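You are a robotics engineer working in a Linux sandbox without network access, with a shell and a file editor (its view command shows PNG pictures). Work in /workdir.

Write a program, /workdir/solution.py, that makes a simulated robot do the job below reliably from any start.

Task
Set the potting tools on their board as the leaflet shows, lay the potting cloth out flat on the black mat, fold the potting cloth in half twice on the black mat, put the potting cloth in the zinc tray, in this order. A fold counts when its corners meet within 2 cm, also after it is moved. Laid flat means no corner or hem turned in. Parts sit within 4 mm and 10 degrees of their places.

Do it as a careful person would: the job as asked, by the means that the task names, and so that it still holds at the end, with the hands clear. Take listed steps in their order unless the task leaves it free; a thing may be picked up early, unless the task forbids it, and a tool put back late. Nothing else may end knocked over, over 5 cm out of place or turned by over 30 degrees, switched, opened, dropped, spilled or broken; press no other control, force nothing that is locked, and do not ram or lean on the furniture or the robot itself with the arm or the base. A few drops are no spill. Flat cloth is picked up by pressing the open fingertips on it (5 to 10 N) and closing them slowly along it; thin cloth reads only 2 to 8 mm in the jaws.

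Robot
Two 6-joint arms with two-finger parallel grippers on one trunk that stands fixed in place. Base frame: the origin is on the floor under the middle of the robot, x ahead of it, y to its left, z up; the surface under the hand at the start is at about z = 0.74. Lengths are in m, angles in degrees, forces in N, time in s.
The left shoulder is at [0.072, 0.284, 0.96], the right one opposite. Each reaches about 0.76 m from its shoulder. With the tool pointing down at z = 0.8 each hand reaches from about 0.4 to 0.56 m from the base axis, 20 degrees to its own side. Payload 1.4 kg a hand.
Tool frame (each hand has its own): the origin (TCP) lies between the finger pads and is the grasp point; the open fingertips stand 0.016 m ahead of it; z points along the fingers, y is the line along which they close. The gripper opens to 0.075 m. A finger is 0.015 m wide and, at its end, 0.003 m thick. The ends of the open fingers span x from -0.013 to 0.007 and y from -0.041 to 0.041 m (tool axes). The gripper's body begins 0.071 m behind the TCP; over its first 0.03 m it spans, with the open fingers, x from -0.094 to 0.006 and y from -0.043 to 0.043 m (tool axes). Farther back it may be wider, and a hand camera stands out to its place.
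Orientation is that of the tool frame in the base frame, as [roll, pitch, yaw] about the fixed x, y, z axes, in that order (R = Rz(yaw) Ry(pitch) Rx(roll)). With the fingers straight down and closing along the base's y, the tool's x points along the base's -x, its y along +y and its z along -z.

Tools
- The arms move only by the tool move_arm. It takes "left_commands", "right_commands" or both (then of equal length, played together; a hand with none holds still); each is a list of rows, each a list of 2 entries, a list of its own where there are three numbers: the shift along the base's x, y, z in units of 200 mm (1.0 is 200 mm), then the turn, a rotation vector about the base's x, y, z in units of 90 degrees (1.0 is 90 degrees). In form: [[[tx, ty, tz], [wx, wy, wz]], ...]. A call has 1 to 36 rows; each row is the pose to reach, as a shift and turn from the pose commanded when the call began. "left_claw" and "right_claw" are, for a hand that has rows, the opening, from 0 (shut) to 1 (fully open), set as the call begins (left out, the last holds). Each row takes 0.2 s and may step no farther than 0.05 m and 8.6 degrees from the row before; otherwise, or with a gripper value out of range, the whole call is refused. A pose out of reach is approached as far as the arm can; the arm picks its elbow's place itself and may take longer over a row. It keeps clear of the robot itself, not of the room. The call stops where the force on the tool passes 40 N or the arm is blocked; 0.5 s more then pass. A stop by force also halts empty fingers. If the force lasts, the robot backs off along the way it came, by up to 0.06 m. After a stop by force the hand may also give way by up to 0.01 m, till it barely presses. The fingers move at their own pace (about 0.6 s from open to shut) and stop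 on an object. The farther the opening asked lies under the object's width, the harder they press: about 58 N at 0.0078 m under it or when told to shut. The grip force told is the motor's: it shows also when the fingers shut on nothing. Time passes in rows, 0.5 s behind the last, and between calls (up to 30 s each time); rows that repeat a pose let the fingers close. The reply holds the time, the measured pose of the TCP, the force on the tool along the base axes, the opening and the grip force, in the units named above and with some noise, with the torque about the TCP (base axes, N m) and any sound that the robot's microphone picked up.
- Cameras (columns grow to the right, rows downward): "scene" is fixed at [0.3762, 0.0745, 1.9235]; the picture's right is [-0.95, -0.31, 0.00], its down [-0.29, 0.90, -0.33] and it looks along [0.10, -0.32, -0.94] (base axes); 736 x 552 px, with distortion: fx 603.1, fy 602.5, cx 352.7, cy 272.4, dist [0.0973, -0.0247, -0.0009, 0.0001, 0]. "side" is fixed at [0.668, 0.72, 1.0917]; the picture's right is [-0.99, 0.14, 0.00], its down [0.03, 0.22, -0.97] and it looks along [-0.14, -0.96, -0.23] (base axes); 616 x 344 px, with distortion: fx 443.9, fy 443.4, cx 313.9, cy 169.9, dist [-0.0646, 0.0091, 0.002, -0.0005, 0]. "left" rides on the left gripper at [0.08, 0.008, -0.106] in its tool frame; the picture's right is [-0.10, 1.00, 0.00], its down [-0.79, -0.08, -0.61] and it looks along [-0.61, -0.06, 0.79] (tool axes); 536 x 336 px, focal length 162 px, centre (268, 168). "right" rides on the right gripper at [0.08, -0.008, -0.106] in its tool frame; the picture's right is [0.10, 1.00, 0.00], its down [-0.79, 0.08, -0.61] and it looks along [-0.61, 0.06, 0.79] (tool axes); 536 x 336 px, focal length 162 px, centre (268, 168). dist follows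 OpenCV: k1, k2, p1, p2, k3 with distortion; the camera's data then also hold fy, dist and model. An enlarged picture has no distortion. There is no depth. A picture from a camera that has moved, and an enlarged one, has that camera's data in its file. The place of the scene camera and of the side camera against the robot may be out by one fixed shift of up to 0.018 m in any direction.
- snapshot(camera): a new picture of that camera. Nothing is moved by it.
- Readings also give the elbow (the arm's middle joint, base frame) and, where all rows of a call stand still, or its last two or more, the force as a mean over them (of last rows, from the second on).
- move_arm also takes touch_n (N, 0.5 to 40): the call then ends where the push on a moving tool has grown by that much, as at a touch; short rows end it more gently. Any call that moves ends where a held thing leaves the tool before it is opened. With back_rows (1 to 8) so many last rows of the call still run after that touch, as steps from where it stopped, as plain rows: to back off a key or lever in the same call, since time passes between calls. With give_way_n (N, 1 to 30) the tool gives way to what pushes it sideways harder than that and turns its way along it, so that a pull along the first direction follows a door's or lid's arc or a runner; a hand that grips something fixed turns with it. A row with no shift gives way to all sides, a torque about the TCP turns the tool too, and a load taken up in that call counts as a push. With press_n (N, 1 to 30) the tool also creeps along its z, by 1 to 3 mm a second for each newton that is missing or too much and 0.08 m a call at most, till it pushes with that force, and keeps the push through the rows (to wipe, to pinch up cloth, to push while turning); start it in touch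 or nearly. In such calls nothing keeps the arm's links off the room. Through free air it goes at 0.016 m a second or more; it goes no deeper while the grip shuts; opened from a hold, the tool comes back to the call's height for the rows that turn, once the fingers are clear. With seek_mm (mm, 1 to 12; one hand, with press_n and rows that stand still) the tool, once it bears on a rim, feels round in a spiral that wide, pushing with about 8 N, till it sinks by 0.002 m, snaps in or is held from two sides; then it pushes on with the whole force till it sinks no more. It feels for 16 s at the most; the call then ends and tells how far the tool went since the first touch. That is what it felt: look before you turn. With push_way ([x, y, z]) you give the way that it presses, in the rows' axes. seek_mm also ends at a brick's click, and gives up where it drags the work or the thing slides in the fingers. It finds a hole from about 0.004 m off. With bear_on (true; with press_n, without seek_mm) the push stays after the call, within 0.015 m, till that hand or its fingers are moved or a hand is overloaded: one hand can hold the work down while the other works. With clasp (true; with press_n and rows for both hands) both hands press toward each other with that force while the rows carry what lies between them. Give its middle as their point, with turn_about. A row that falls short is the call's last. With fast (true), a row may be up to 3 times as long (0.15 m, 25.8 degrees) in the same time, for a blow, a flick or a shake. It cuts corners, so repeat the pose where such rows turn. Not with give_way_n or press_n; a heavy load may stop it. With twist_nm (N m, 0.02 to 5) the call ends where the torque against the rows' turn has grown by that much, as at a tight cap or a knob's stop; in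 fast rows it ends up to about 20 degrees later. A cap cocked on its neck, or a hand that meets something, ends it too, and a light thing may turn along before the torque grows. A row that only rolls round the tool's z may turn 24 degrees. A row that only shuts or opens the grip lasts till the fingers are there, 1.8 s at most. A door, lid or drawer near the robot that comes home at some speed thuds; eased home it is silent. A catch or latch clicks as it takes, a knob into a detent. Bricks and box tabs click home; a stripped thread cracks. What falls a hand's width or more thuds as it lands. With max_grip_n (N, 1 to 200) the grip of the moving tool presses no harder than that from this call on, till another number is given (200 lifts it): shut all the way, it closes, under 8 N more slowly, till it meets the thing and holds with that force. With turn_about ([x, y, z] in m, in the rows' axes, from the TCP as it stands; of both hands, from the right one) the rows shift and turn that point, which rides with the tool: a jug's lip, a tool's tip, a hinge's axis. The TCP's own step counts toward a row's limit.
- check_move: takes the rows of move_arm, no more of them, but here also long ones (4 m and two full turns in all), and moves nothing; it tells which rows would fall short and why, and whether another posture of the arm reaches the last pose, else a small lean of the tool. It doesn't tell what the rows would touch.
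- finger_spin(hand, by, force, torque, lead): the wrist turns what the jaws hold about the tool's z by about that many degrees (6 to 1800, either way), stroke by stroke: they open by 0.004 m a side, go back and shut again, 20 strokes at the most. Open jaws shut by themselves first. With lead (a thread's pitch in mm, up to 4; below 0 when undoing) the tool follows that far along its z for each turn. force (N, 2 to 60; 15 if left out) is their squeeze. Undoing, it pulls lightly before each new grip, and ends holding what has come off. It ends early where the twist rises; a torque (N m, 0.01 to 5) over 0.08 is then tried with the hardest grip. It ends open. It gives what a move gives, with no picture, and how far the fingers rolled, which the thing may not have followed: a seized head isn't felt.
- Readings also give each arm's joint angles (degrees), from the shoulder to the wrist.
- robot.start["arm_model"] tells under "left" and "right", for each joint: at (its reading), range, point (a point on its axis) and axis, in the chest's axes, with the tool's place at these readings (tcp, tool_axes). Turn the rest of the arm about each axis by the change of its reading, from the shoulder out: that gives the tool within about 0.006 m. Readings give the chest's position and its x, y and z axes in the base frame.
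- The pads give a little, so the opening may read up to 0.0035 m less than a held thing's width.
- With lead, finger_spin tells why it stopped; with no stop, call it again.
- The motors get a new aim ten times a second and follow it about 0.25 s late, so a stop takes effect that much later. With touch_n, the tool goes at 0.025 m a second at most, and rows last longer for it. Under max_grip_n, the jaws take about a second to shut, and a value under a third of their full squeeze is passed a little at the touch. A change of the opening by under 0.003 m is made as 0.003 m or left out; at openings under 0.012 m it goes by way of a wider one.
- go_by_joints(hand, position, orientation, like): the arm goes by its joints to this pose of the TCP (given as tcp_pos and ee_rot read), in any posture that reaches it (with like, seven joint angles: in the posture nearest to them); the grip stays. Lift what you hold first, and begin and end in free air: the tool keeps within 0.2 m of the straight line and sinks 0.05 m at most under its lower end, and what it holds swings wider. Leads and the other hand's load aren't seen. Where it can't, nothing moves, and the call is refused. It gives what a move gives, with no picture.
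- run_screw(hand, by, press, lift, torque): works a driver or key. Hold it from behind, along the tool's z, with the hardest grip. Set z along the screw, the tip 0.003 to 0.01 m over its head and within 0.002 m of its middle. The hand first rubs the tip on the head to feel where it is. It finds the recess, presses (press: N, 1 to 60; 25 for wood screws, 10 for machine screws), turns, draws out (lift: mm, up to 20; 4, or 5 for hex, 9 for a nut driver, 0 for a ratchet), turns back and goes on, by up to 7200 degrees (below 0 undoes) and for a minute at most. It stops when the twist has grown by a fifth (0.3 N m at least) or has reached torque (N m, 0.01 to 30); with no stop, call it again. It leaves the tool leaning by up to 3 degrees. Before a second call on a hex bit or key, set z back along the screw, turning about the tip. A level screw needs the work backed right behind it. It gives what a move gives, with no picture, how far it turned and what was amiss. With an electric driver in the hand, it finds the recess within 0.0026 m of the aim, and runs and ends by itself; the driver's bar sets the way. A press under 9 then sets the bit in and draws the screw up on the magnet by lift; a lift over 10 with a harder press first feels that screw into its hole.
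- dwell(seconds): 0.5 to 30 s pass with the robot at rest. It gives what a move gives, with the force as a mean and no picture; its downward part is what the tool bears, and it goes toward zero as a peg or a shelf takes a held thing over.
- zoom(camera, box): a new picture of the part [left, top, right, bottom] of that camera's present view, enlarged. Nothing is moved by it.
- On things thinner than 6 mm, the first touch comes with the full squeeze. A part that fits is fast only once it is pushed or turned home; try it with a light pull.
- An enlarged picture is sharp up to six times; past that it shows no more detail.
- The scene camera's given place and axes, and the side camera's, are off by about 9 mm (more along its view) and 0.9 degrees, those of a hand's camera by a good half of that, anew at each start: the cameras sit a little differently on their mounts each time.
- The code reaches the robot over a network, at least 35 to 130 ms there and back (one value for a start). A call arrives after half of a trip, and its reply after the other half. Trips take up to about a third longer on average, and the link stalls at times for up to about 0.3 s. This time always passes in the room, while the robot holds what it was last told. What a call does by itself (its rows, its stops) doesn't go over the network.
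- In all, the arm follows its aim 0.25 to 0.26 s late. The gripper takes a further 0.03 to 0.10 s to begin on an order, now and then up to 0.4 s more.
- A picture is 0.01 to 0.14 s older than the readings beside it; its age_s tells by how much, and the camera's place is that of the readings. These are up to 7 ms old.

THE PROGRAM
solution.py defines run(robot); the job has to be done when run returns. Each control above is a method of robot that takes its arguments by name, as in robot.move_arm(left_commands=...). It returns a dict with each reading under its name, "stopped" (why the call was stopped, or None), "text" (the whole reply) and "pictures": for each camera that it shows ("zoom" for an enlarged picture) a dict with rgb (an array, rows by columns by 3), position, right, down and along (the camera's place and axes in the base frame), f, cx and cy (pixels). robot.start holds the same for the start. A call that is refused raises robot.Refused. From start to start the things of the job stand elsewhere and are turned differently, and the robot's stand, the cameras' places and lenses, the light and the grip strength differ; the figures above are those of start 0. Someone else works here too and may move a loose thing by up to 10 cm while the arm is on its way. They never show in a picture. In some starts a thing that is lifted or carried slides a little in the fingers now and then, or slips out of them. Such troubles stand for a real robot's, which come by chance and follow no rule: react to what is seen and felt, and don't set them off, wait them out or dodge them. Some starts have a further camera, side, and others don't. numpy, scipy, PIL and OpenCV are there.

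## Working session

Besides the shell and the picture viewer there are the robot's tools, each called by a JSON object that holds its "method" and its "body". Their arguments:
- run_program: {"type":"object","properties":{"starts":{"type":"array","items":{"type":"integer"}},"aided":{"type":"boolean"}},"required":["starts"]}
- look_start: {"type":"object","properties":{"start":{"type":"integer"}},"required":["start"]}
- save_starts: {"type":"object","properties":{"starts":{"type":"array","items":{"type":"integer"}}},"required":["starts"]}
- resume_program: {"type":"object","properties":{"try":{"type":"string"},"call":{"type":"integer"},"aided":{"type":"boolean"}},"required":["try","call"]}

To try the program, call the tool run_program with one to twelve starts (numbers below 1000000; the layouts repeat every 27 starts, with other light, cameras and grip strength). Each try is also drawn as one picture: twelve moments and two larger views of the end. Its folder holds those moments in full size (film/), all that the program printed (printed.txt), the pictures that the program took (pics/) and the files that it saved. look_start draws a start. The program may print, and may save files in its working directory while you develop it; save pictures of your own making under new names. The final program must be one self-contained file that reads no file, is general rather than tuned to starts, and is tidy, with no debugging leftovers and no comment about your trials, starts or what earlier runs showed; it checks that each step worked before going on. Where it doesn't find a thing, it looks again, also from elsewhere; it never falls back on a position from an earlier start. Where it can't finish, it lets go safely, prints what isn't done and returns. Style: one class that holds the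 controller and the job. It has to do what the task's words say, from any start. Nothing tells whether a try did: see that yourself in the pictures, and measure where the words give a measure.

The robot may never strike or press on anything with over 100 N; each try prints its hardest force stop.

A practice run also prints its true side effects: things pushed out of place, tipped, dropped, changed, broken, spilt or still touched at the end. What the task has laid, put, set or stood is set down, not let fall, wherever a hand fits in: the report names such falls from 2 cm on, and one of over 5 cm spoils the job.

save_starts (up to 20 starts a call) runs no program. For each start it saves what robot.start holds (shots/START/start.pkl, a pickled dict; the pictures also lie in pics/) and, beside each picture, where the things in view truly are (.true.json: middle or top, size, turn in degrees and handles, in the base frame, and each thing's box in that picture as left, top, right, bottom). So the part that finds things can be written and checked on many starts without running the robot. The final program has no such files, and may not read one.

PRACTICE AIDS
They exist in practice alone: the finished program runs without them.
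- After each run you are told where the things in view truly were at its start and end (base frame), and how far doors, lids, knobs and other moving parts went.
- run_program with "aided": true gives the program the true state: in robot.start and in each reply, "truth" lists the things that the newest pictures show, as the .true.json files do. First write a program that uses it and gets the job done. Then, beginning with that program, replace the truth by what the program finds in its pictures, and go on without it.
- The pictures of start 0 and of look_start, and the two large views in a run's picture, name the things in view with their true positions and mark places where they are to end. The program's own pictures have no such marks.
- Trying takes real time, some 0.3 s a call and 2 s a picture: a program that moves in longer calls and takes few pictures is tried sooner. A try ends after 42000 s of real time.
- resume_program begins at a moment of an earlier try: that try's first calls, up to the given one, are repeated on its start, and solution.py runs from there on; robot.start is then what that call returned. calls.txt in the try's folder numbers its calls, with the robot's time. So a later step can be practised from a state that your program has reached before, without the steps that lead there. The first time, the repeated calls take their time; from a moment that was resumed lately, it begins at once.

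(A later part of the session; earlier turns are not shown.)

View /workdir/tmp/m.png

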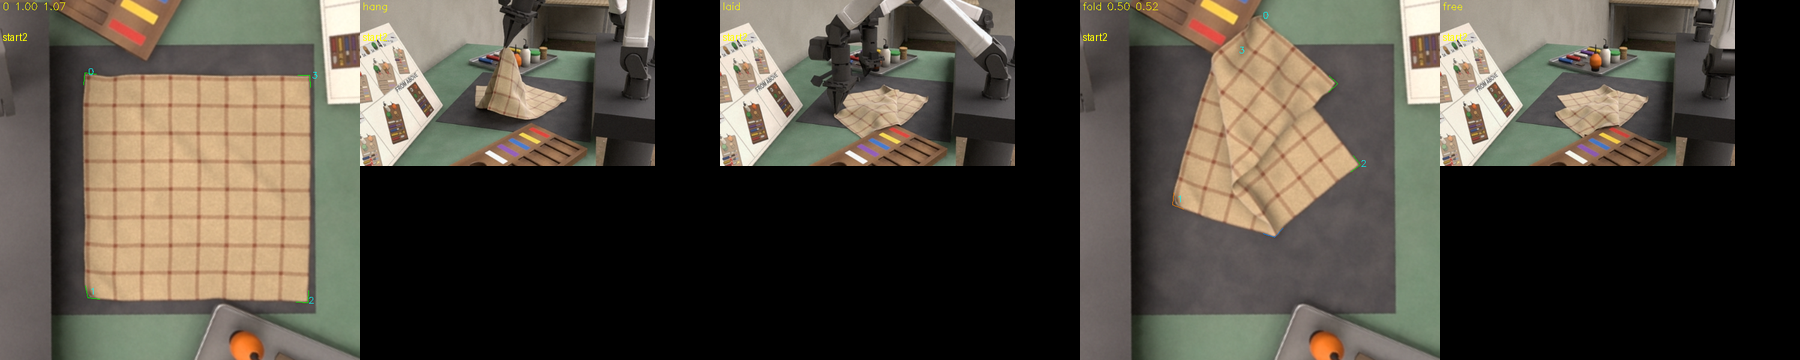

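```bash
cd /workdir && python3 - <<'E'
s=open('src/c_body.py').read()
a=s.index('def give(hand')
s=s[:a]+'''def give(hand, q):
    """How far the motors' aims, and the commanded fingertips, must lead for each newton that those push straight down."""
    tips = np.array([apply(tool_pose(hand, q + d), FINGERTIP) for d in np.vstack([np.zeros(6), 1e-4 * np.eye(6)])])
    J = (tips[1:] - tips[0]) / 1e-4
    lead = -J @ UP / STIFFNESS
    return lead, J.T @ lead
'''
open('src/c_body.py','w').write(s)
s=open('src/p_cloth.py').read()
s=s.replace("unit(give(hand, self.motor_angles(hand)))","unit(give(hand, self.motor_angles(hand))[1])")
open('src/p_cloth.py','w').write(s)
E
cat > exp/e3.py <<'E'
def tilt(j,h): return round(math.degrees(math.asin(j.where(h)[2,1])),1)
def trial(j,h,p,along,gap,pre,F):
    T,c=j.pinch_pose(h,p,along,gap,.05);j.travel(h,shifted(T,.04*UP),gap,still=0)
    j.follow({h:[shifted(T,.012*UP)]},.03);j.settle(h,shifted(T,.012*UP),.0015,2)
    j.follow({h:[shifted(T,.001*UP)]},.008,free=False,still=0);tl=[tilt(j,h)];tr=[j.tip(h)]
    if pre:
        q=j.angles_for(h,shifted(T,-.001*UP))[0];j.play({h:[q+give(h,q)[0]*pre]},free=False);tl.append(tilt(j,h));tr.append(j.tip(h))
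    k=j.push(h,F) if F else {}
    if F: j.work_jaws([h],gap,2,**k);tl.append(tilt(j,h));tr.append(j.tip(h))
    for g in (6,25): j.work_jaws([h],0,max_grip_n=g,**k)
    tl.append(tilt(j,h));tr.append(j.tip(h));g0=j.gap(h)
    j.follow({h:[shifted(j.where(h),.025*UP)]},.015);g1=j.gap(h)
    log(h,'along %.0f'%np.degrees(wrap(along-heading(p-SHOULDER[h][:2]))),gap,pre,F,'|',g0,g1,'tilt',tl,np.round((np.array(tr)-apply(T,FINGERTIP))*1e3).astype(int).tolist())
    j.follow({h:[shifted(T,.003*UP)]},.015);j.work_jaws([h],.075);j.follow({h:[shifted(T,.04*UP)]},.03,still=0)
def run(robot):
    j=restore(robot);rng=np.random.default_rng(0)
    for h,ys in (('right',(0.0,.1)),('left',(.17,.27))):
        for gap,pre,F in ((.04,0,7),(.04,7,7),(.04,9,0),(.065,0,7),(.065,7,7)):
            for a in (0,1.57):
                p=np.array([rng.uniform(.3,.53),rng.uniform(*ys)]);trial(j,h,p,heading(p-SHOULDER[h][:2])+a,gap,pre,F)
        j.park([h])
    top(j);times(j)
E
./mk.sh clib e3
```

```text
(no output)
```

{"method": "resume_program", "body": {"try": "024_start2", "call": 219, "aided": true}}

```text
start 2: the program ran to its end; ended at 806 s after 287 calls; force stops 0; side effects: none; picture: runs/026_start2/film.png
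truly, at the start (base frame, m): tool board middle [0.337, 0.545, 0.751], turned -30.0 degrees; red mini spade middle [0.58, -0.22, 0.754], turned 157.0 degrees; yellow mini rake middle [0.519, -0.37, 0.755], turned 157.0 degrees; blue mini brush middle [0.603, -0.17, 0.754], turned 157.0 degrees; purple mini dibber middle [0.54, -0.32, 0.754], turned 158.0 degrees; white mini fork middle [0.559, -0.269, 0.754], turned 158.0 degrees; squeeze bottle middle [0.453, -0.186, 0.808], turned 67.0 degrees; air blower middle [0.482, -0.117, 0.802], turned 67.0 degrees; sealed powder tub middle [0.425, -0.254, 0.769], turned 67.0 degrees; twine spool middle [0.397, -0.322, 0.77], turned 67.0 degrees; potting cloth middle [0.363, 0.199, 0.772], its own corners [[0.261, 0.248, 0.748], [0.362, 0.195, 0.743], [0.501, 0.137, 0.744], [0.282, 0.238, 0.779]], 18% lying open; black mat top [0.386, 0.15, 0.742], turned -90.0 degrees; kit tray top [0.518, -0.252, 0.745], turned 67.0 degrees; zinc tray middle [0.518, -0.252, 0.749], turned 67.0 degrees
truly, at the end (base frame, m): tool board middle [0.337, 0.545, 0.751], turned -30.0 degrees; red mini spade middle [0.58, -0.22, 0.754], turned 157.0 degrees; yellow mini rake middle [0.519, -0.37, 0.755], turned 157.0 degrees; blue mini brush middle [0.603, -0.17, 0.754], turned 157.0 degrees; purple mini dibber middle [0.54, -0.32, 0.754], turned 158.0 degrees; white mini fork middle [0.559, -0.269, 0.754], turned 158.0 degrees; squeeze bottle middle [0.453, -0.186, 0.808], turned 67.0 degrees; air blower middle [0.482, -0.117, 0.802], turned 67.0 degrees; sealed powder tub middle [0.425, -0.254, 0.769], turned 67.0 degrees; twine spool middle [0.397, -0.322, 0.77], turned 67.0 degrees; potting cloth middle [0.418, 0.154, 0.747], its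 own corners [[0.264, 0.34, 0.743], [0.267, -0.027, 0.756], [0.628, 0.009, 0.743], [0.536, 0.304, 0.743]], 79% lying open; black mat top [0.386, 0.15, 0.742], turned -90.0 degrees; kit tray top [0.518, -0.252, 0.745], turned 67.0 degrees
```

```bash
cd /workdir && python3 fm.py 5 .6
```

```text
== 026_start2
restored /workdir/runs/024_start2/ck_219.pkl 0.0007483314773547212
right along 0 0.04 0 7 | 0.002 0.002 tilt [0.6, 0.4, 0.0] [[-2, 0, 1], [-2, 0, 1], [-3, -1, 1]]
right along 90 0.04 0 7 | 0.0 0.0 tilt [-0.2, -0.2, -0.3] [[0, 0, 3], [0, 0, 3], [-1, 0, 2]]
   [astray] right [-0.175  3.829 -5.552  3.192 -0.595 -1.983] ight joints allow a turn about the tool's z of: [0.0, -30.0]
chest position: [-0.0, 0.0001, 0.9599]
chest axes: [[1.0, 0.0, 0.0], [0.0, 1.0, 0.0], [0.0, 0.0, 1.0]]
stops so far: 1, the hardest at 40 N
   [astray] right [ 0.035  2.723 -8.028  4.262 -0.523  0.059] ight joints allow a turn about the tool's z of: [0.0, -30.0]
chest position: [-0.0, 0.0001, 0.9599]
chest axes: [[1.0, 0.0, 0.0], [0.0, 1.0, 0.0], [0.0, 0.0, 1.0]]
stops so far: 1, the hardest at 40 N
right along 0 0.04 7 7 | 0.0022 0.0022 tilt [-0.3, -0.1, -0.1, 0.3] [[-33, -33, 2], [-34, -33, 0], [-34, -33, 0], [-35, -35, 0]]
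   [astray] right [-0.21   5.807 -8.592  3.485 -0.625 -0.623] s allow a turn about the tool's z of: [0.0, -30.0]
chest position: [-0.0001, 0.0001, 0.9599]
chest axes: [[1.0, 0.0, 0.0001], [0.0, 1.0, 0.0], [-0.0001, 0.0, 1.0]]
stops so far: 1, the hardest at 40 N
   [astray] right [-0.157  0.417 -4.865  3.018 -0.724  0.093] ight joints allow a turn about the tool's z of: [0.0, -30.0]
chest position: [-0.0, 0.0001, 0.9599]
chest axes: [[1.0, 0.0, 0.0], [0.0, 1.0, 0.0], [0.0, 0.0, 1.0]]
stops so far: 1, the hardest at 40 N
   [stop] 276 stopped in row 3 (right hand): the held thing left the tool; the comma
right along 90 0.04 7 7 | 0.0 0.0 tilt [0.2, 0.1, 0.1, 0.1] [[-3, 0, 3], [-4, -1, 1], [-4, -1, 1], [-1, 1, 1]]
   [astray] right [ 0.169  3.448 -4.986  3.391 -0.739 -1.959] ight joints allow a turn about the tool's z of: [0.0, -30.0]
chest position: [-0.0, 0.0001, 0.9599]
chest axes: [[1.0, 0.0, 0.0], [0.0, 1.0, 0.0], [0.0, 0.0, 1.0]]
stops so far: 1, the hardest at 40 N
   [astray] right [ 0.133  4.186 -5.932  2.529 -0.133 -0.662] ight joints allow a turn about the tool's z of: [0.0, -30.0]
chest position: [-0.0, 0.0001, 0.9599]
chest axes: [[1.0, 0.0, 0.0], [0.0, 1.0, 0.0], [0.0, 0.0, 1.0]]
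stops so far: 1, the hardest at 40 N
   [astray] right [ 0.222  1.869 -5.45   2.238 -0.635 -0.146] ight joints allow a turn about the tool's z of: [0.0, -30.0]
chest position: [-0.0, 0.0001, 0.9599]
chest axes: [[1.0, 0.0, 0.0], [0.0, 1.0, 0.0], [0.0, 0.0, 1.0]]
stops so far: 1, the hardest at 40 N
right along 0 0.04 9 0 | 0.0022 0.0022 tilt [0.4, 0.4, -0.0] [[-5, -6, 3], [-5, -4, 0], [-4, -3, 0]]
   [astray] right [ 0.013  4.473 -6.473  2.348  0.697  0.702] 
right joints allow a turn about the tool's z of: [0.0, 0.0]
chest position: [-0.0, 0.0001, 0.9599]
chest axes: [[1.0, 0.0, 0.0], [0.0, 1.0, 0.0], [0.0, 0.0, 1.0]]
stops so far: 1, the hardest at 40 N
   [stop] 305 stopped in row 4 (right hand): the held thing left the tool; the comma
right along 90 0.04 9 0 | 0.0 0.0 tilt [0.3, 0.0, -0.6] [[-3, 0, 2], [-3, -1, -1], [-1, -2, -1]]
   [astray] right [ 0.24   3.689 -6.091  3.378 -0.747 -1.026] ight joints allow a turn about the tool's z of: [0.0, -30.0]
chest position: [-0.0, 0.0001, 0.9599]
chest axes: [[1.0, 0.0, 0.0], [0.0, 1.0, 0.0], [0.0, 0.0, 1.0]]
stops so far: 1, the hardest at 40 N
   [astray] right [ 0.232  6.606 -9.922  4.836 -0.08  -0.621] ight joints allow a turn about the tool's z of: [0.0, -30.0]
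chest position: [-0.0, 0.0001, 0.9599]
chest axes: [[1.0, 0.0, 0.0], [0.0, 1.0, 0.0], [0.0, 0.0, 1.0]]
stops so far: 1, the hardest at 40 N
right along 0 0.065 0 7 | 0.0034 0.0034 tilt [0.8, 0.5, 0.8] [[-4, -3, 1], [-4, -3, 1], [-7, -8, 1]]
   [astray] right [-0.109  3.564 -4.872  2.838 -0.899 -0.584] ight joints allow a turn about the tool's z of: [0.0, -30.0]
chest position: [-0.0, 0.0001, 0.9599]
chest axes: [[1.0, 0.0, 0.0], [0.0, 1.0, 0.0], [0.0, 0.0, 1.0]]
stops so far: 1, the hardest at 40 N
   [astray] right [-0.055  3.414 -8.666  5.723 -0.163  0.552] ight joints allow a turn about the tool's z of: [0.0, -30.0]
chest position: [-0.0, 0.0001, 0.9599]
chest axes: [[1.0, 0.0, 0.0], [0.0, 1.0, 0.0], [0.0, 0.0, 1.0]]
stops so far: 1, the hardest at 40 N
   [stop] 336 stopped in row 3 (right hand): the held thing left the tool; the comma
right along 90 0.065 0 7 | 0.001 0.0002 tilt [-0.1, -0.1, -0.4] [[0, 3, 3], [0, 3, 2], [1, 3, 2]]
   [astray] right [ 0.094  4.494 -8.177  3.979  0.303 -0.391] ints allow a turn about the tool's z of: [0.0, -30.0]
chest position: [-0.0, 0.0001, 0.9599]
chest axes: [[1.0, 0.0, 0.0001], [0.0, 1.0, 0.0], [-0.0001, 0.0, 1.0]]
stops so far: 1, the hardest at 40 N
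right along 0 0.065 7 7 | 0.0035 0.0034 tilt [-0.2, -0.0, -0.1, 0.2] [[-23, -22, 2], [-24, -21, 0], [-24, -21, 0], [-25, -23, 0]]
   [astray] right [-0.104  4.722 -6.717  2.318 -0.496  0.101] ight joints allow a turn about the tool's z of: [0.0, -30.0]
chest position: [-0.0, 0.0001, 0.9599]
chest axes: [[1.0, 0.0, 0.0], [0.0, 1.0, 0.0], [0.0, 0.0, 1.0]]
stops so far: 1, the hardest at 40 N
right along 90 0.065 7 7 | 0.0022 0.0022 tilt [0.1, 0.1, 0.1, -0.4] [[-2, -1, 2], [-1, -1, 1], [-1, -1, 1], [-2, -2, 1]]
   [stop] 383 stopped in row 3 (left hand): the held thing left the tool; the comman
left along 0 0.04 0 7 | 0.0 0.0 tilt [-1.0, -0.4, 0.7] [[-5, 5, 0], [-6, 4, -2], [-8, 7, -3]]
left along 90 0.04 0 7 | 0.0019 0.0019 tilt [-0.1, -0.0, 0.7] [[-5, 1, -1], [-5, 1, -4], [-7, 3, -4]]
left along 0 0.04 7 7 | 0.0019 0.0022 tilt [1.0, 0.7, 0.7, 0.5] [[-6, 0, -2], [-5, 1, -5], [-4, 1, -5], [-4, 1, -5]]
left along 90 0.04 7 7 | 0.0025 0.0025 tilt [0.1, 0.0, 0.1, 0.6] [[-4, -1, -3], [-4, -1, -6], [-4, -1, -6], [-6, 2, -6]]
left along 0 0.04 9 0 | 0.0017 0.0019 tilt [0.8, 0.9, 0.6] [[-7, 2, -2], [-7, 3, -6], [-7, 3, -6]]
left along 90 0.04 9 0 | 0.0022 0.0022 tilt [0.1, 0.1, -0.2] [[-4, 1, 1], [-5, 0, -5], [-7, -2, -6]]
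left along 0 0.065 0 7 | 0.006 0.0022 tilt [0.7, -0.7, -0.5] [[-3, 0, 0], [3, 1, 0], [-8, 3, -3]]
left along 90 0.065 0 7 | 0.0028 0.0028 tilt [-0.2, -0.3, -0.4] [[-4, 1, -1], [-5, 0, -3], [-6, 0, -4]]
left along 0 0.065 7 7 | 0.0028 0.0029 tilt [0.9, 1.0, 1.0, 0.3] [[-6, 1, -1], [-7, 1, -4], [-7, 2, -5], [-3, 1, -5]]
left along 90 0.065 7 7 | 0.0025 0.0025 tilt [-0.0, 0.1, 0.1, 0.9] [[-3, 1, -2], [-2, 2, -6], [-2, 2, -6], [-4, 4, -6]]
 corners [[264, 340, 743], [267, -27, 756], [628, 9, 743], [536, 304, 743]] 0.79 0.775 t 806 n 506
real {'go_by_joints': 83, 'move_arm': 531, 'move_armP': 314, 'zoom': 1} cpu 2

1 frames
```

```bash
cd /workdir && python3 - <<'E'
s=open('src/g_arms.py').read()
s=s.replace('''            astray = free and np.abs(self.aim[h] - q).max() > 0.07
''','').replace("stopped or astray or","stopped or")
import re
s=re.sub(r"            if astray: log.*\n","",s)
open('src/g_arms.py','w').write(s)
s=open('src/p_cloth.py').read()
s=s.replace('''        self.work_jaws([hand], gap, 2, **self.push(hand, force))
''','''        q = self.angles_for(hand, shifted(T, -0.001 * UP))[0]
        self.play({hand: [q + force * give(hand, q)[0]]})
        self.work_jaws([hand], gap, 2, **self.push(hand, force))
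''')
open('src/p_cloth.py','w').write(s)
s=open('exp/clib.py').read()
s=s.replace("        ok=j.pinch(h,T,gap);axes[h]=T[:3,:3]\n","        ok=j.pinch(h,T,gap);axes[h]=T[:3,:3]\n        if not ok: return\n")
open('exp/clib.py','w').write(s)
E
cat > exp/e2.py <<'E'
def lagtest(j,h):
    for dq in ([0,.2,-.5,.3,0,0],[.5,0,0,0,.5,.5]):
        for s in (1,-1):
            g=PARKED+np.array(dq)*(s>0);j.play({h:j.swing(h,g)},still=0);R=[np.degrees(j.aim[h]-j.motor_angles(h))];t=j.reading['clock']
            for k in range(3):
                j.reading=j.robot.dwell(seconds=.5);R.append(np.degrees(j.aim[h]-j.motor_angles(h)))
            if s>0: log(h,'dt %.1f'%(j.reading['clock']-t),np.round(R,1).tolist())
def run(robot):
    j=restore(robot)
    for h in HANDS: lagtest(j,h)
    v,C=top(j,'0');C=C[:,:2]
    a,b=(C[0]+C[3])/2,(C[1]+C[2])/2;u=unit(a-b);pts={'left':a-.014*u,'right':b+.014*u};way=-across(u)
    crease_fold(j,pts,heading(way),.187,{h:p+.09*way for h,p in pts.items()},way,.06)
    checkpoint(j);times(j)
E
./mk.sh clib e2
```

```text
(no output)
```

{"method": "resume_program", "body": {"try": "024_start2", "call": 219, "aided": true}}

```text
start 2: the program ran to its end; ended at 486 s after 74 calls; force stops 0; side effects: none; picture: runs/027_start2/film.png
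truly, at the start (base frame, m): tool board middle [0.337, 0.545, 0.751], turned -30.0 degrees; red mini spade middle [0.58, -0.22, 0.754], turned 157.0 degrees; yellow mini rake middle [0.519, -0.37, 0.755], turned 157.0 degrees; blue mini brush middle [0.603, -0.17, 0.754], turned 157.0 degrees; purple mini dibber middle [0.54, -0.32, 0.754], turned 158.0 degrees; white mini fork middle [0.559, -0.269, 0.754], turned 158.0 degrees; squeeze bottle middle [0.453, -0.186, 0.808], turned 67.0 degrees; air blower middle [0.482, -0.117, 0.802], turned 67.0 degrees; sealed powder tub middle [0.425, -0.254, 0.769], turned 67.0 degrees; twine spool middle [0.397, -0.322, 0.77], turned 67.0 degrees; potting cloth middle [0.363, 0.199, 0.772], its own corners [[0.261, 0.248, 0.748], [0.362, 0.195, 0.743], [0.501, 0.137, 0.744], [0.282, 0.238, 0.779]], 18% lying open; black mat top [0.386, 0.15, 0.742], turned -90.0 degrees; kit tray top [0.518, -0.252, 0.745], turned 67.0 degrees; zinc tray middle [0.518, -0.252, 0.749], turned 67.0 degrees
truly, at the end (base frame, m): tool board middle [0.337, 0.545, 0.751], turned -30.0 degrees; red mini spade middle [0.58, -0.22, 0.754], turned 157.0 degrees; yellow mini rake middle [0.519, -0.37, 0.755], turned 157.0 degrees; blue mini brush middle [0.603, -0.17, 0.754], turned 157.0 degrees; purple mini dibber middle [0.54, -0.32, 0.754], turned 158.0 degrees; white mini fork middle [0.559, -0.269, 0.754], turned 158.0 degrees; squeeze bottle middle [0.453, -0.186, 0.808], turned 67.0 degrees; air blower middle [0.482, -0.117, 0.802], turned 67.0 degrees; sealed powder tub middle [0.425, -0.254, 0.769], turned 67.0 degrees; twine spool middle [0.397, -0.322, 0.77], turned 67.0 degrees; potting cloth middle [0.433, 0.135, 0.745], its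 own corners [[0.342, 0.323, 0.748], [0.356, -0.045, 0.757], [0.357, -0.058, 0.743], [0.345, 0.32, 0.746]], 51% lying open; black mat top [0.386, 0.15, 0.742], turned -90.0 degrees; kit tray top [0.518, -0.252, 0.745], turned 67.0 degrees
```

```bash
cd /workdir && python3 fm.py 5 .6
```

```text
== 027_start2
restored /workdir/runs/024_start2/ck_219.pkl 0.0007483314773547212
left dt 3.3 [[0.0, 0.7, -0.4, 0.7, 0.6, 0.5], [-0.0, 0.7, -0.4, 0.4, 0.6, 0.5], [-0.0, 0.7, -0.4, 0.4, 0.6, 0.5], [-0.0, 0.7, -0.4, 0.4, 0.6, 0.5]]
left dt 3.3 [[-0.1, 0.0, -0.7, 0.5, 2.6, 2.1], [-0.2, -0.0, -0.7, 0.4, 1.0, 0.2], [-0.2, -0.0, -0.7, 0.4, 1.0, 0.2], [-0.2, -0.0, -0.7, 0.4, 1.0, 0.2]]
right dt 3.3 [[-0.1, 1.1, -1.3, 2.4, -0.9, 0.4], [-0.1, 0.9, -1.4, 1.0, -0.9, 0.4], [-0.1, 0.9, -1.4, 1.0, -0.9, 0.4], [-0.1, 0.9, -1.4, 1.0, -0.9, 0.4]]
right dt 3.3 [[-0.0, -0.7, 0.3, -0.1, 2.0, 1.3], [-0.0, -0.6, 0.0, 0.1, 1.0, 0.4], [-0.0, -0.7, 0.1, 0.0, 0.9, 0.2], [-0.0, -0.7, 0.1, 0.0, 0.9, 0.2]]
0 corners [[229, 327, 745], [232, -39, 756], [596, -54, 746], [602, 321, 743]] 1.0 0.756 t 423 n 254
left cost 0.0
   pinch left lean 0 0.0026 [[-5, 1, -1], [-6, 0, -5], [-6, -1, -5], [-7, -1, -5], [-5, -2, 21]]
right cost 1.0448105542435997
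   pinch right lean 0 0.0026 [[-2, 0, 2], [-3, 0, 0], [-1, 0, 0], [-3, -1, 0], [-3, 1, 25]]
   hang [[415, 326, 803], [394, -38, 805], [430, -43, 798], [419, 321, 809]] [0.416 0.31  0.967] [ 0.412 -0.034  0.967]
lay True
   hang [[342, 323, 748], [357, -46, 757], [358, -58, 743], [345, 320, 745]] [0.502 0.311 0.745] [ 0.504 -0.03   0.748]
fold corners [[342, 323, 748], [356, -45, 757], [357, -58, 743], [345, 320, 746]] 0.51 0.763 t 484 n 290
{(0, 3): 5, (1, 2): 19}
CHECKPOINT  call 293 clock 486.4
real {'go_by_joints': 7, 'move_arm': 99, 'dwell': 16, 'zoom': 4, 'move_armP': 45, 'snapshot': 5} cpu 2

5 frames
```

View /workdir/tmp/m.png

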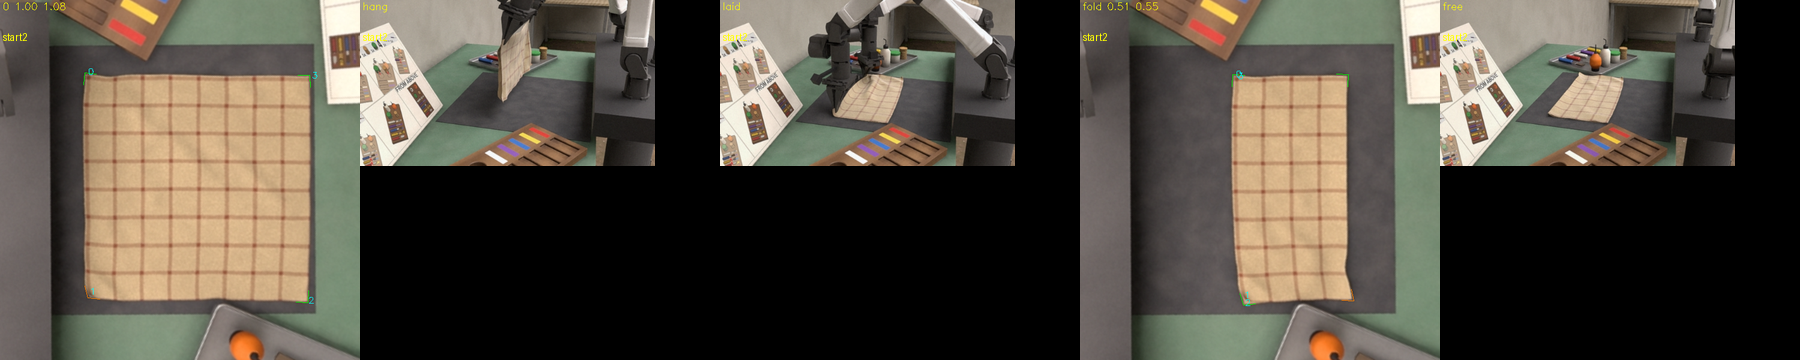

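```bash
cd /workdir
cat > exp/e4.py <<'E'
def run(robot):
    j=restore(robot);v,C=top(j,'0');h='right'
    sidepic(j,'curl',C[1],.03)
    out=unit([-1,-1]);T,c=j.pinch_pose(h,C[1,:2]+.002*out,heading(across(out)),.005);log(c)
    j.travel(h,shifted(T,np.r_[-.03*out,.04]),.004);j.follow({h:[shifted(T,np.r_[-.03*out,.012]),shifted(T,np.r_[-.004*out,.011])]},.008)
    frame(j.picture(h,[188,90,348,190]).rgb,'brush');dev_hang(j)
    j.touch_down(h,T,.004,5);frame(j.picture(h,[188,90,348,190]).rgb,'pressed');dev_hang(j)
    j.follow({h:[shifted(T,.05*UP)]});frame(j.picture(h,[188,90,348,190]).rgb,'up');j.park();v,C=top(j,'ironed');log(misfit(j))
    p=np.array([.435,(C[0,1]+C[2,1])/2]);way=np.array([0,-1.]);h='right'
    crease_fold(j,{h:p},heading(way),.187,{h:p+.09*way},way,.065)
    checkpoint(j);times(j)
E
./mk.sh clib e4
```

```text
(no output)
```

{"method": "resume_program", "body": {"try": "027_start2", "call": 293, "aided": true}}

```text
start 2: the program ran to its end; ended at 554 s after 49 calls; force stops 0; side effects: none; picture: runs/028_start2/film.png
truly, at the start (base frame, m): tool board middle [0.337, 0.545, 0.751], turned -30.0 degrees; red mini spade middle [0.58, -0.22, 0.754], turned 157.0 degrees; yellow mini rake middle [0.519, -0.37, 0.755], turned 157.0 degrees; blue mini brush middle [0.603, -0.17, 0.754], turned 157.0 degrees; purple mini dibber middle [0.54, -0.32, 0.754], turned 158.0 degrees; white mini fork middle [0.559, -0.269, 0.754], turned 158.0 degrees; squeeze bottle middle [0.453, -0.186, 0.808], turned 67.0 degrees; air blower middle [0.482, -0.117, 0.802], turned 67.0 degrees; sealed powder tub middle [0.425, -0.254, 0.769], turned 67.0 degrees; twine spool middle [0.397, -0.322, 0.77], turned 67.0 degrees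; potting cloth middle [0.363, 0.199, 0.772], its own corners [[0.261, 0.248, 0.748], [0.362, 0.195, 0.743], [0.501, 0.137, 0.744], [0.282, 0.238, 0.779]], 18% lying open; black mat top [0.386, 0.15, 0.742], turned -90.0 degrees; kit tray top [0.518, -0.252, 0.745], turned 67.0 degrees; zinc tray middle [0.518, -0.252, 0.749], turned 67.0 degrees
truly, at the end (base frame, m): tool board middle [0.337, 0.545, 0.751], turned -30.0 degrees; red mini spade middle [0.58, -0.22, 0.754], turned 157.0 degrees; yellow mini rake middle [0.519, -0.37, 0.755], turned 157.0 degrees; blue mini brush middle [0.603, -0.17, 0.754], turned 157.0 degrees; purple mini dibber middle [0.54, -0.32, 0.754], turned 158.0 degrees; white mini fork middle [0.559, -0.269, 0.754], turned 158.0 degrees; squeeze bottle middle [0.453, -0.186, 0.808], turned 67.0 degrees; air blower middle [0.482, -0.117, 0.802], turned 67.0 degrees; sealed powder tub middle [0.425, -0.254, 0.769], turned 67.0 degrees; twine spool middle [0.397, -0.322, 0.77], turned 67.0 degrees; potting cloth middle [0.454, 0.158, 0.758], its own corners [[0.455, 0.246, 0.762], [0.495, 0.204, 0.752], [0.547, 0.192, 0.743], [0.445, 0.283, 0.75]], 24% lying open; black mat top [0.386, 0.15, 0.742], turned -90.0 degrees; kit tray top [0.518, -0.252, 0.745], turned 67.0 degrees
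```

```bash
cd /workdir && python3 fm.py 5 .6
```

```text
== 028_start2
restored /workdir/runs/027_start2/ck_293.pkl 0.0004449489742782956
0 corners [[342, 323, 748], [356, -45, 757], [357, -58, 743], [345, 320, 746]] 0.51 0.763 t 486 n 294
0.0
   hang [[341, 322, 748], [348, -53, 751], [355, -59, 743], [344, 319, 746]] [0.019 0.528 0.973] [ 0.355 -0.044  0.751]
   hang [[341, 322, 748], [346, -55, 743], [355, -59, 742], [344, 319, 746]] [0.019 0.528 0.973] [ 0.352 -0.046  0.744]
ironed corners [[341, 322, 748], [349, -51, 755], [355, -59, 743], [344, 319, 746]] 0.5 0.762 t 514 n 316
{(0, 3): 5, (1, 2): 16}
right cost 0.6078076153742962
   pinch right lean 32 0.0125 [[2, 3, 7], [1, 3, 4], [2, 5, 4], [2, 5, 4], [2, 5, 24]]
   hang [[439, 142, 752], [454, 95, 773], [465, 49, 743], [449, 196, 752]] [0.019 0.528 0.973] [0.433 0.132 0.96 ]
lay True
   hang [[454, 239, 763], [495, 200, 752], [546, 191, 743], [448, 282, 749]] [0.019 0.528 0.973] [0.433 0.045 0.75 ]
fold corners [[455, 246, 762], [495, 204, 752], [547, 192, 743], [445, 283, 750]] 0.24 0.794 t 552 n 339
{(0, 1): 59, (0, 3): 40, (1, 2): 54}
CHECKPOINT  call 342 clock 554.3
real {'zoom': 6, 'snapshot': 7, 'go_by_joints': 6, 'move_arm': 89, 'move_armP': 25, 'dwell': 1} cpu 3

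10 frames
```

View /workdir/tmp/m.png

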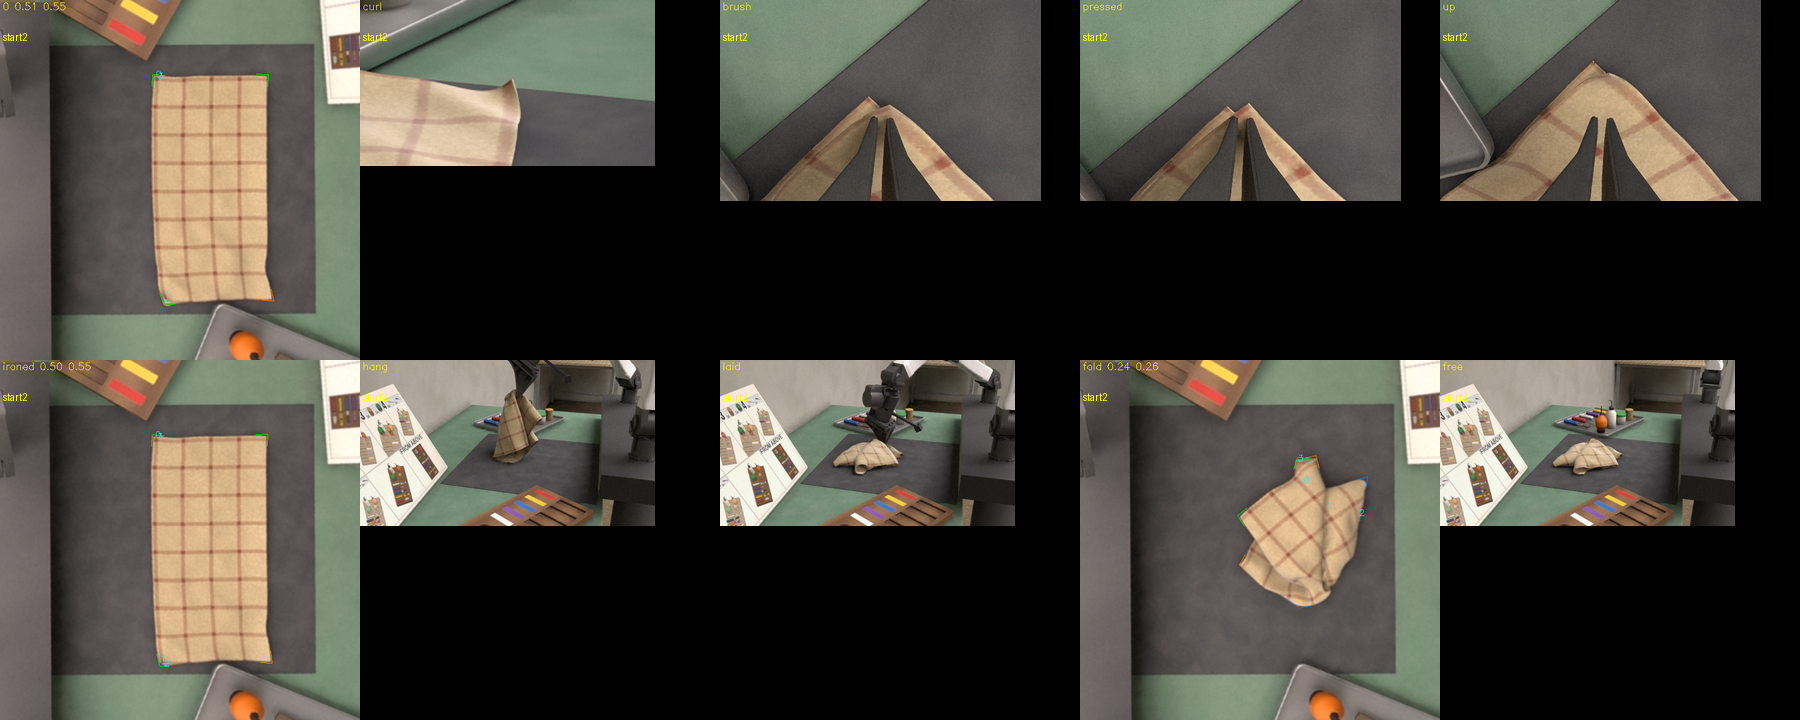

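```bash
cd /workdir
python3 - <<'E'
s=open('src/p_cloth.py').read()
a=s.index('    def pinch_pose'); b=s.index('    def work_jaws')
s=s[:a]+'''    def pinch_options(self, hand, point, along, gap, play=0.2, moves=()):
        """Tool poses that set both fingertips on the mat, closing about along a heading, and can go on by these moves; and their costs."""
        options = [(off, hand_axes(along + off + side, lean)) for off in np.unique([-play, 0, play])
                   for side in (-math.pi / 2, math.pi / 2) for lean in np.radians(np.arange(-28, 41, 4))]
        T = tip_poses(np.array([R for _, R in options]), lift_to(point, MAT_Z))
        slack, room = self.pose_quality(hand, T, gap, skip=("table", OTHER[hand]))
        for move in [pose(p=0.05 * UP), *moves]:
            slack = np.minimum(slack, self.angles_for(hand, move @ T)[1])
        return T, (3 * np.abs([off for off, _ in options]) + 4 * (1 + T[:, 2, 2]) + 4 * np.maximum(0.25 - slack, 0)
                   + 60 * np.maximum(0.025 - room, 0) + 50 * ((slack < 0.03) | (room < 0.006)))

    def pinch_pose(self, hand, point, along, gap, play=0.2):
        T, cost = self.pinch_options(hand, point, along, gap, play)
        return T[cost.argmin()], float(cost.min())

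    def pinch_pair(self, points, along, gap, moves=()):
        """Poses for both hands to pinch at their points side by side, and their cost."""
        (A, a), (B, b) = (self.pinch_options(h, points[h], along, gap, 0.0, moves) for h in HANDS)
        i, k = np.nonzero(a[:, None] + b < 50)
        if not len(i):
            return None, math.inf
        apart = np.min([self.arms_apart({"left": move @ A[i], "right": move @ B[k]}, gap) for move in [np.eye(4), *moves]], 0)
        cost = a[i] + b[k] + 60 * np.maximum(0.025 - apart, 0) + 50 * (apart < 0.006)
        return {"left": A[i[cost.argmin()]], "right": B[k[cost.argmin()]]}, float(cost.min())

'''+s[b:]
open('src/p_cloth.py','w').write(s)
s=open('src/h_plan.py').read()
s=s.replace('''        radii = np.r_[balls[:, 3] + 0.004, radii]
        return (np.linalg.norm(sets[0][:, :, None] - sets[1][:, None], axis=3) - radii[:, None] - radii).min((1, 2))
''','''        radii, (a, b) = np.r_[balls[:, 3] + 0.004, radii], sets
        squares = (a ** 2).sum(2)[:, :, None] + (b ** 2).sum(2)[:, None] - 2 * a @ b.transpose(0, 2, 1)
        return (np.sqrt(np.maximum(squares, 0)) - radii[:, None] - radii).min((1, 2))
''')
open('src/h_plan.py','w').write(s)
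s=open('mock.py').read()
s=s.replace("    def dwell(s","""    def go_by_joints(s,hand,position,orientation,like=None):
        s.cmd[hand]=pose(Rotation.from_euler('xyz',orientation,degrees=True).as_matrix(),position);s.stuck.pop(hand,0);s.clock+=1;return s.read()
    def dwell(s""").replace("r[h+'_grip_force']=0","r[h+'_grip_force']=0;r[h+'_joint angles']=[0]*7").replace("solve_arm(h,last)[0]))","solve_arm(h,last)[0])[1])")
open('mock.py','w').write(s)
E
cat > t16.py <<'E'
exec(open('/workdir/mock.py').read())
# fold-2 feasibility over strip poses
for i in map(int,sys.argv[1:]):
    j,t=mock_job(i);j.dev_things=board_talls(j);m=j.mat[:2,3];print('layout',i,m);t0=time.time()
    for yaw in range(0,180,15):
        u=direction(math.radians(yaw));row=[]
        for off in (-.1,0,.1):
            c=m+off*u;best=(math.inf,'')
            for s in (1,-1):
                for w in (1,-1):
                    way=w*across(u);mv=[pose(p=np.r_[-.11*way,.22]),pose(p=np.r_[.09*way,0])]
                    P,cost=j.pinch_pair({'left':c+s*.08*u,'right':c-s*.08*u},heading(way),.06,mv)
                    if cost<best[0]: best=(cost,'%+d %s'%(s,[round(np.degrees(np.arccos(-P[h][2,2]))) for h in HANDS]))
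            row.append('%5.1f %-12s'%best)
        print(' crease',yaw,*row)
    print(time.time()-t0)
E
python3 t16.py 2 1 0
```

```text
layout 2 [0.386 0.15 ]
 crease 0   inf                inf                inf             
 crease 15  57.7 -1 [16, 40]    inf                inf             
 crease 30  58.2 -1 [12, 24]   53.1 +1 [36, 16]   53.5 +1 [40, 36] 
 crease 45  54.7 -1 [28, 36]    1.4 +1 [4, 40]    53.4 +1 [8, 40]  
 crease 60   0.8 +1 [20, 20]    1.1 +1 [8, 36]     1.5 +1 [4, 40]  
 crease 75   0.5 +1 [20, 20]    0.8 +1 [20, 20]    1.2 +1 [8, 36]  
 crease 90   0.5 +1 [28, 8]     0.7 +1 [24, 24]    1.8 +1 [4, 40]  
 crease 105   0.9 +1 [20, 28]    inf                inf             
 crease 120   inf                inf                inf             
 crease 135   inf                inf                inf             
 crease 150   inf                inf                inf             
 crease 165   inf                inf                inf             
0.7677323818206787
layout 1 [0.436 0.1  ]
 crease 0   inf               53.1 +1 [36, 32]    inf             
 crease 15   inf               53.0 +1 [24, 40]    inf             
 crease 30  55.0 -1 [8, 36]    52.8 +1 [36, 28]    inf             
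 crease 45   1.6 +1 [12, 32]    2.5 +1 [8, 40]    53.6 +1 [36, 40] 
 crease 60   0.8 +1 [20, 20]    1.8 +1 [8, 40]     inf             
 crease 75   0.5 +1 [20, 20]    2.5 +1 [16, 40]    inf             
 crease 90   0.7 +1 [24, 24]    3.5 +1 [4, 36]     inf             
 crease 105   inf                inf                inf             
 crease 120   inf                inf                inf             
 crease 135   inf                inf                inf             
 crease 150   inf                inf                inf             
 crease 165   inf                inf                inf             
0.7999897003173828
layout 0 [ 0.379 -0.308]
 crease 0   inf                inf                inf             
 crease 15   inf                inf                inf             
 crease 30   inf                inf                inf             
 crease 45   inf                inf                inf             
 crease 60   inf                inf                inf             
 crease 75   inf                inf                inf             
 crease 90   inf                inf                0.9 +1 [32, 12] 
 crease 105   inf                1.2 +1 [40, 4]     1.1 +1 [20, 20] 
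 crease 120   inf                inf                1.2 +1 [40, 4]  
 crease 135   inf               53.3 +1 [40, 24]    inf             
 crease 150   inf                inf                inf             
 crease 165   inf                inf                inf             
0.5661149024963379
```

```bash
cd /workdir && python3 - <<'E'
s=open('src/h_plan.py').read()
s=s.replace('''    def plan_carry(self, hand, points, start, wishes, gap=0.01):''','''    def plan_carry(self, hand, points, start, wishes, strict=0.7, gap=0.01):''')
s=s.replace('''            T = tip_poses(turn([0, 0, heading(p - SHOULDER[hand])]) @ STANCES, p)
''','''            T = tip_poses(np.concatenate([wish @ NEAR_TURNS, turn([0, 0, heading(p - SHOULDER[hand])]) @ STANCES]), p)
''')
s=s.replace("cost = 0.7 * (1 - T[:, :3, 1] @ wish[:, 1]) +","cost = strict * (1 - T[:, :3, 1] @ wish[:, 1]) +")
s=s.replace("def plan_routes(self, starts, routes, axes=None):","def plan_routes(self, starts, routes, axes=None, strict=0.7):").replace("self.plan_carry(h, p, starts[h], wishes)","self.plan_carry(h, p, starts[h], wishes, strict)")
s=s.replace("def carry(self, routes, axes=None, step=0.03, **options):","def carry(self, routes, axes=None, step=0.03, strict=0.7, **options):").replace("for h in routes}, routes, axes)\n        if cost","for h in routes}, routes, axes, strict)\n        if cost")
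open('src/h_plan.py','w').write(s)
s=open('src/d_space.py').read()
s=s.replace('''

def tip_poses''','''NEAR_TURNS = np.array([turn([side, 0, 0]) @ turn([0, lean, 0]) for lean in np.radians(np.arange(-48, 49, 6))
                       for side in np.radians([-12, 0, 12])])


def tip_poses''')
open('src/d_space.py','w').write(s)
s=open('src/e_cloth_vision.py').read()
s=s.replace("CLOTH_SIDE = 0.365","CLOTH_SIDE = 0.376").replace("STRIPE_INSETS = 0.0465,","STRIPE_INSETS = 0.047,")
s=s.replace("PINCH_GAP = 0.04\n","PINCH_GAP, FOLD_GAP, HEM_INSET = 0.045, 0.06, 0.014\n")
s=s.replace('''def plan_points(''','''def map_value(ground, layer, points):
    i = np.clip(np.round((np.asarray(points)[..., :2] - ground.origin) / 0.01).astype(int), 0, len(layer) - 1)
    return layer[i[..., 0], i[..., 1]]


def plan_points(''')
open('src/e_cloth_vision.py','w').write(s)
s=open('src/p_cloth.py').read()
s=s.replace('''        def lookup(layer, points):
            i = np.clip(np.round((points - ground.origin) / 0.01).astype(int), 0, 120)
            return layer[i[..., 0], i[..., 1]]

''','').replace("lookup(ground.","map_value(ground, ground.")
open('src/p_cloth.py','w').write(s)
E
cat > src/q_fold.py <<'E'

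    # ------------------------------------------------------------ folding

    def footprint_costs(self, ground, middles, u, half):
        """How unfit the mat is for a rectangle of cloth at these middles, with its first half size along u."""
        shape = box_grid((0, 0), half, 0.03)[:, :2] @ np.array([u, across(u)])
        return map_value(ground, ground.cost, np.asarray(middles)[..., None, :] + shape).mean(-1)

    def plan_second_fold(self, ground, middle, crease, width=CLOTH_SIDE / 2, shifts=(0.0,)):
        """How to lift a strip by its crosswise crease with the hands side by side, and where to lay it."""
        best, length = NS(cost=math.inf), CLOTH_SIDE / 2
        crease = crease * np.sign(crease[1])
        points = {h: middle + SIDE[h] * crease * (width / 2 - HEM_INSET) for h in HANDS}
        for way, ahead, shift in itertools.product((across(crease), -across(crease)), (0.05, 0.11, 0.17), shifts):
            end = ahead * way + shift * crease
            route = self.lay_route(end, way, length, FOLD_DRAG, 0.0)
            reach = [norm((lift_to(points[h], 0) + route[i] - SHOULDER[h])[:2]) for h in HANDS for i in (0, -1)]
            cost = 3 * self.footprint_costs(ground, middle + end - way * length / 2, way, (length / 2 + 0.01, width / 2 + 0.01))
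            if max(reach) < 0.68 and cost < best.cost:
                moves = [pose(p=(length + 0.035) * UP)] + [pose(p=route[i]) for i in (0, 2, -1)]
                poses, effort = self.pinch_pair(points, heading(way), FOLD_GAP, moves)
                if cost + effort < best.cost:
                    best = NS(cost=cost + effort, poses=poses, points=points, way=way, route=route)
        return best

    def plan_first_fold(self, middle, yaw):
        """How to lift the flat cloth by its crease, and where to lay the strip so that it can be folded again."""
        ground, length = self.ground_costs(), CLOTH_SIDE / 2
        grips = []
        for u in (direction(yaw + k * math.pi / 2) for k in range(4)):
            points = {h: middle + SIDE[h] * u * (length - HEM_INSET) for h in HANDS}
            poses, cost = self.pinch_pair(points, heading(across(u)), FOLD_GAP)
            grips += [NS(u=u, points=points, poses=poses, cost=cost)] if cost < 50 else []
        middles, options = box_grid(self.mat[:2, 3], (0.14, 0.14), 0.02)[:, :2], []
        for grip, swing, side in itertools.product(grips, np.radians(np.arange(-100, 101, 10)), (1, -1)):
            u = direction(heading(grip.u) + swing)
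            way, crease = side * across(u), across(u) * np.sign(across(u)[1])
            cost = grip.cost + 3 * self.footprint_costs(ground, middles, u, (length + 0.005, length / 2 + 0.005)) + 0.2 * abs(swing)
            spread = [unit(SHOULDER["left"][:2] - m) - unit(SHOULDER["right"][:2] - m) for m in (self.mat[:2, 3],)][0]
            cost = cost + 3 * (1 - unit(spread) @ crease)
            for h in HANDS:
                end = middles + SIDE[h] * u * (length - HEM_INSET) + way * (length / 2 - RIDGE)
                last, first, second = (np.linalg.norm(p - SHOULDER[h][:2], axis=1)
                                       for p in (end, end - way * length, middles + SIDE[h] * crease * 0.08))
                cost = cost + (8 * np.maximum(last - 0.58, 0) + 8 * np.maximum(first - 0.6, 0) + 8 * np.maximum(second - 0.5, 0)
                               + 8 * np.maximum(0.22 - np.minimum(last, first), 0) + 15 * np.maximum(0.06 - map_value(ground, ground.room, end), 0))
            for k in np.argsort(cost)[[0, 3, 8]]:
                options.append(NS(cost=float(cost[k]), grip=grip, swing=swing, u=u, way=way, middle=middles[k]))
        best, tried = None, 0
        for option in sorted(options, key=lambda o: o.cost)[:60]:
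            second = self.plan_second_fold(ground, option.middle, across(option.u))
            if second.cost >= 50:
                continue
            routes, axes = {}, {}
            for h in HANDS:
                end = option.middle + SIDE[h] * option.u * (length - HEM_INSET) + option.way * (length / 2 - RIDGE)
                lay = self.lay_route(end, option.way, length, FOLD_DRAG)
                parts = np.linspace(0, 1, 5)[1:-1]
                pivots = middle + parts[:, None] * (lay[0][:2] - SIDE[h] * option.u * (length - HEM_INSET) - middle)
                arc = [np.r_[p + SIDE[h] * direction(heading(option.grip.u) + s * option.swing) * (length - HEM_INSET), lay[0][2]]
                       for p, s in zip(pivots, parts)]
                routes[h] = [np.r_[option.grip.points[h], lay[0][2]], *arc, *lay]
                axes[h] = [turn([0, 0, s * option.swing]) @ option.grip.poses[h][:3, :3] for s in (0, *parts, *[1] * len(lay))]
            option.plans, effort = self.plan_routes(option.grip.poses, routes, axes, strict=6)
            option.parts = (option.cost, second.cost, effort)  # DEV
            option.cost += second.cost + 0.2 * effort
            if effort < 50:
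                best, tried = option if best is None or option.cost < best.cost else best, tried + 1
                if tried == 4:
                    break
        return best

    def grip_both(self, poses):
        """Pinches with both hands; where one fails, both let go."""
        held = []
        for hand in HANDS:
            self.travel(hand, shifted(poses[hand], 0.06 * UP), FOLD_GAP)
        for hand in HANDS:
            held.append(hand)
            if not self.pinch(hand, poses[hand], FOLD_GAP, 0.012):
                self.let_go(held, FOLD_GAP)
                return False
        return True

    def fold_first(self, middle, yaw):
        plan = self.plan_first_fold(middle, yaw)
        if plan is None or not self.grip_both(plan.grip.poses):
            return None
        log('   fold1', np.degrees(plan.swing), plan.middle, plan.way, plan.parts)  # DEV
        self.follow(plan.plans, 0.03, free=False)
        self.let_go(HANDS, FOLD_GAP)
        return plan

    def fold_second(self, middle, crease, width):
        plan = self.plan_second_fold(self.ground_costs(), middle, crease, width, (0.0, -0.04, 0.04))
        if plan.cost >= 50 or not self.grip_both(plan.poses):
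            return None
        log('   fold2', plan.cost, plan.way, plan.route[-1])  # DEV
        route = [plan.route[0] * UP, *plan.route]
        self.follow({h: [shifted(plan.poses[h], p) for p in route] for h in HANDS}, 0.03, free=False)
        self.let_go(HANDS, FOLD_GAP)
        return plan
E
sed -i 's/^PINCH_GAP, FOLD_GAP, HEM_INSET = .*/&\nFOLD_DRAG, RIDGE = 0.03, 0.025/' src/e_cloth_vision.py
sed -i 's/    def pinch(self, hand, T, gap):/    def pinch(self, hand, T, gap, lift=0.025):/; s/self.follow({hand: \[shifted(self.where(hand), 0.025 \* UP)\]}, 0.015)/self.follow({hand: [shifted(self.where(hand), lift * UP)]}, 0.015)/' src/p_cloth.py
cat > t17.py <<'E'
exec(open('/workdir/mock.py').read())
for i in map(int,sys.argv[1:]):
    try: j,t=mock_job(i)
    except KeyError: print(i,'no truth');continue
    j.dev_things=board_talls(j);m=j.mat[:2,3];t0=time.time();F=j.table_frame()
    p=j.plan_first_fold(m-.02*F[:2,0],heading(j.mat[:,0]))
    print(i,m,'%.1fs'%(time.time()-t0),p and (round(np.degrees(heading(p.grip.u))),round(np.degrees(p.swing)),p.middle-m,p.way,np.round(p.parts,1)))
E
python3 t17.py $(seq 0 26)
```

```text
0 [ 0.379 -0.308] 0.0s None
1 [0.436 0.1  ] 0.0s None
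2 [0.386 0.15 ] 13.7s None
3 [0.386 0.15 ] 11.6s None
4 [0.536 0.1  ] 0.0s None
5 [0.386 0.05 ] 13.8s (180, -20, array([ 0.  , -0.02]), array([0.342 , 0.9397]), array([2.5, 0.9, 4.3]))
6 no truth
7 [0.486 0.15 ] 8.1s (0, 10, array([-0.02, -0.08]), array([ 0.1736, -0.9848]), array([2.3, 1.4, 8. ]))
8 no truth
9 [0.486 0.15 ] 7.6s (0, 0, array([-0.02, -0.1 ]), array([-0.,  1.]), array([ 2.7,  1.6, 10.2]))
10 no truth
11 [0.436 0.1  ] 13.9s None
12 [0.436 0.1  ] 14.7s None
13 [0.436 0.   ] 14.2s None
14 [ 0.486 -0.05 ] 5.4s None
15 [0.486 0.15 ] 4.3s None
16 [ 0.386 -0.05 ] 14.5s (0, 10, array([0.02, 0.  ]), array([ 0.1736, -0.9848]), array([2.5, 0.5, 4.7]))
17 [ 0.486 -0.05 ] 8.3s (90, -40, array([-0.04,  0.  ]), array([ 0.766 , -0.6428]), array([1.8, 2.9, 5.9]))
18 [0.386 0.15 ] 16.1s None
19 no truth
20 [ 0.386 -0.05 ] 17.9s (0, 20, array([0.02, 0.04]), array([ 0.342 , -0.9397]), array([2.4, 1.3, 4.8]))
21 [0.436 0.2  ] 12.8s None
22 [0.486 0.05 ] 8.9s None
23 [0.436 0.1  ] 0.0s None
24 [0.386 0.15 ] 15.9s None
25 [0.386 0.25 ] 8.7s (90, -70, array([ 0. , -0.1]), array([ 0.342 , -0.9397]), array([0.7, 2.2, 5.4]))
26 [0.486 0.   ] 0.0s None
```

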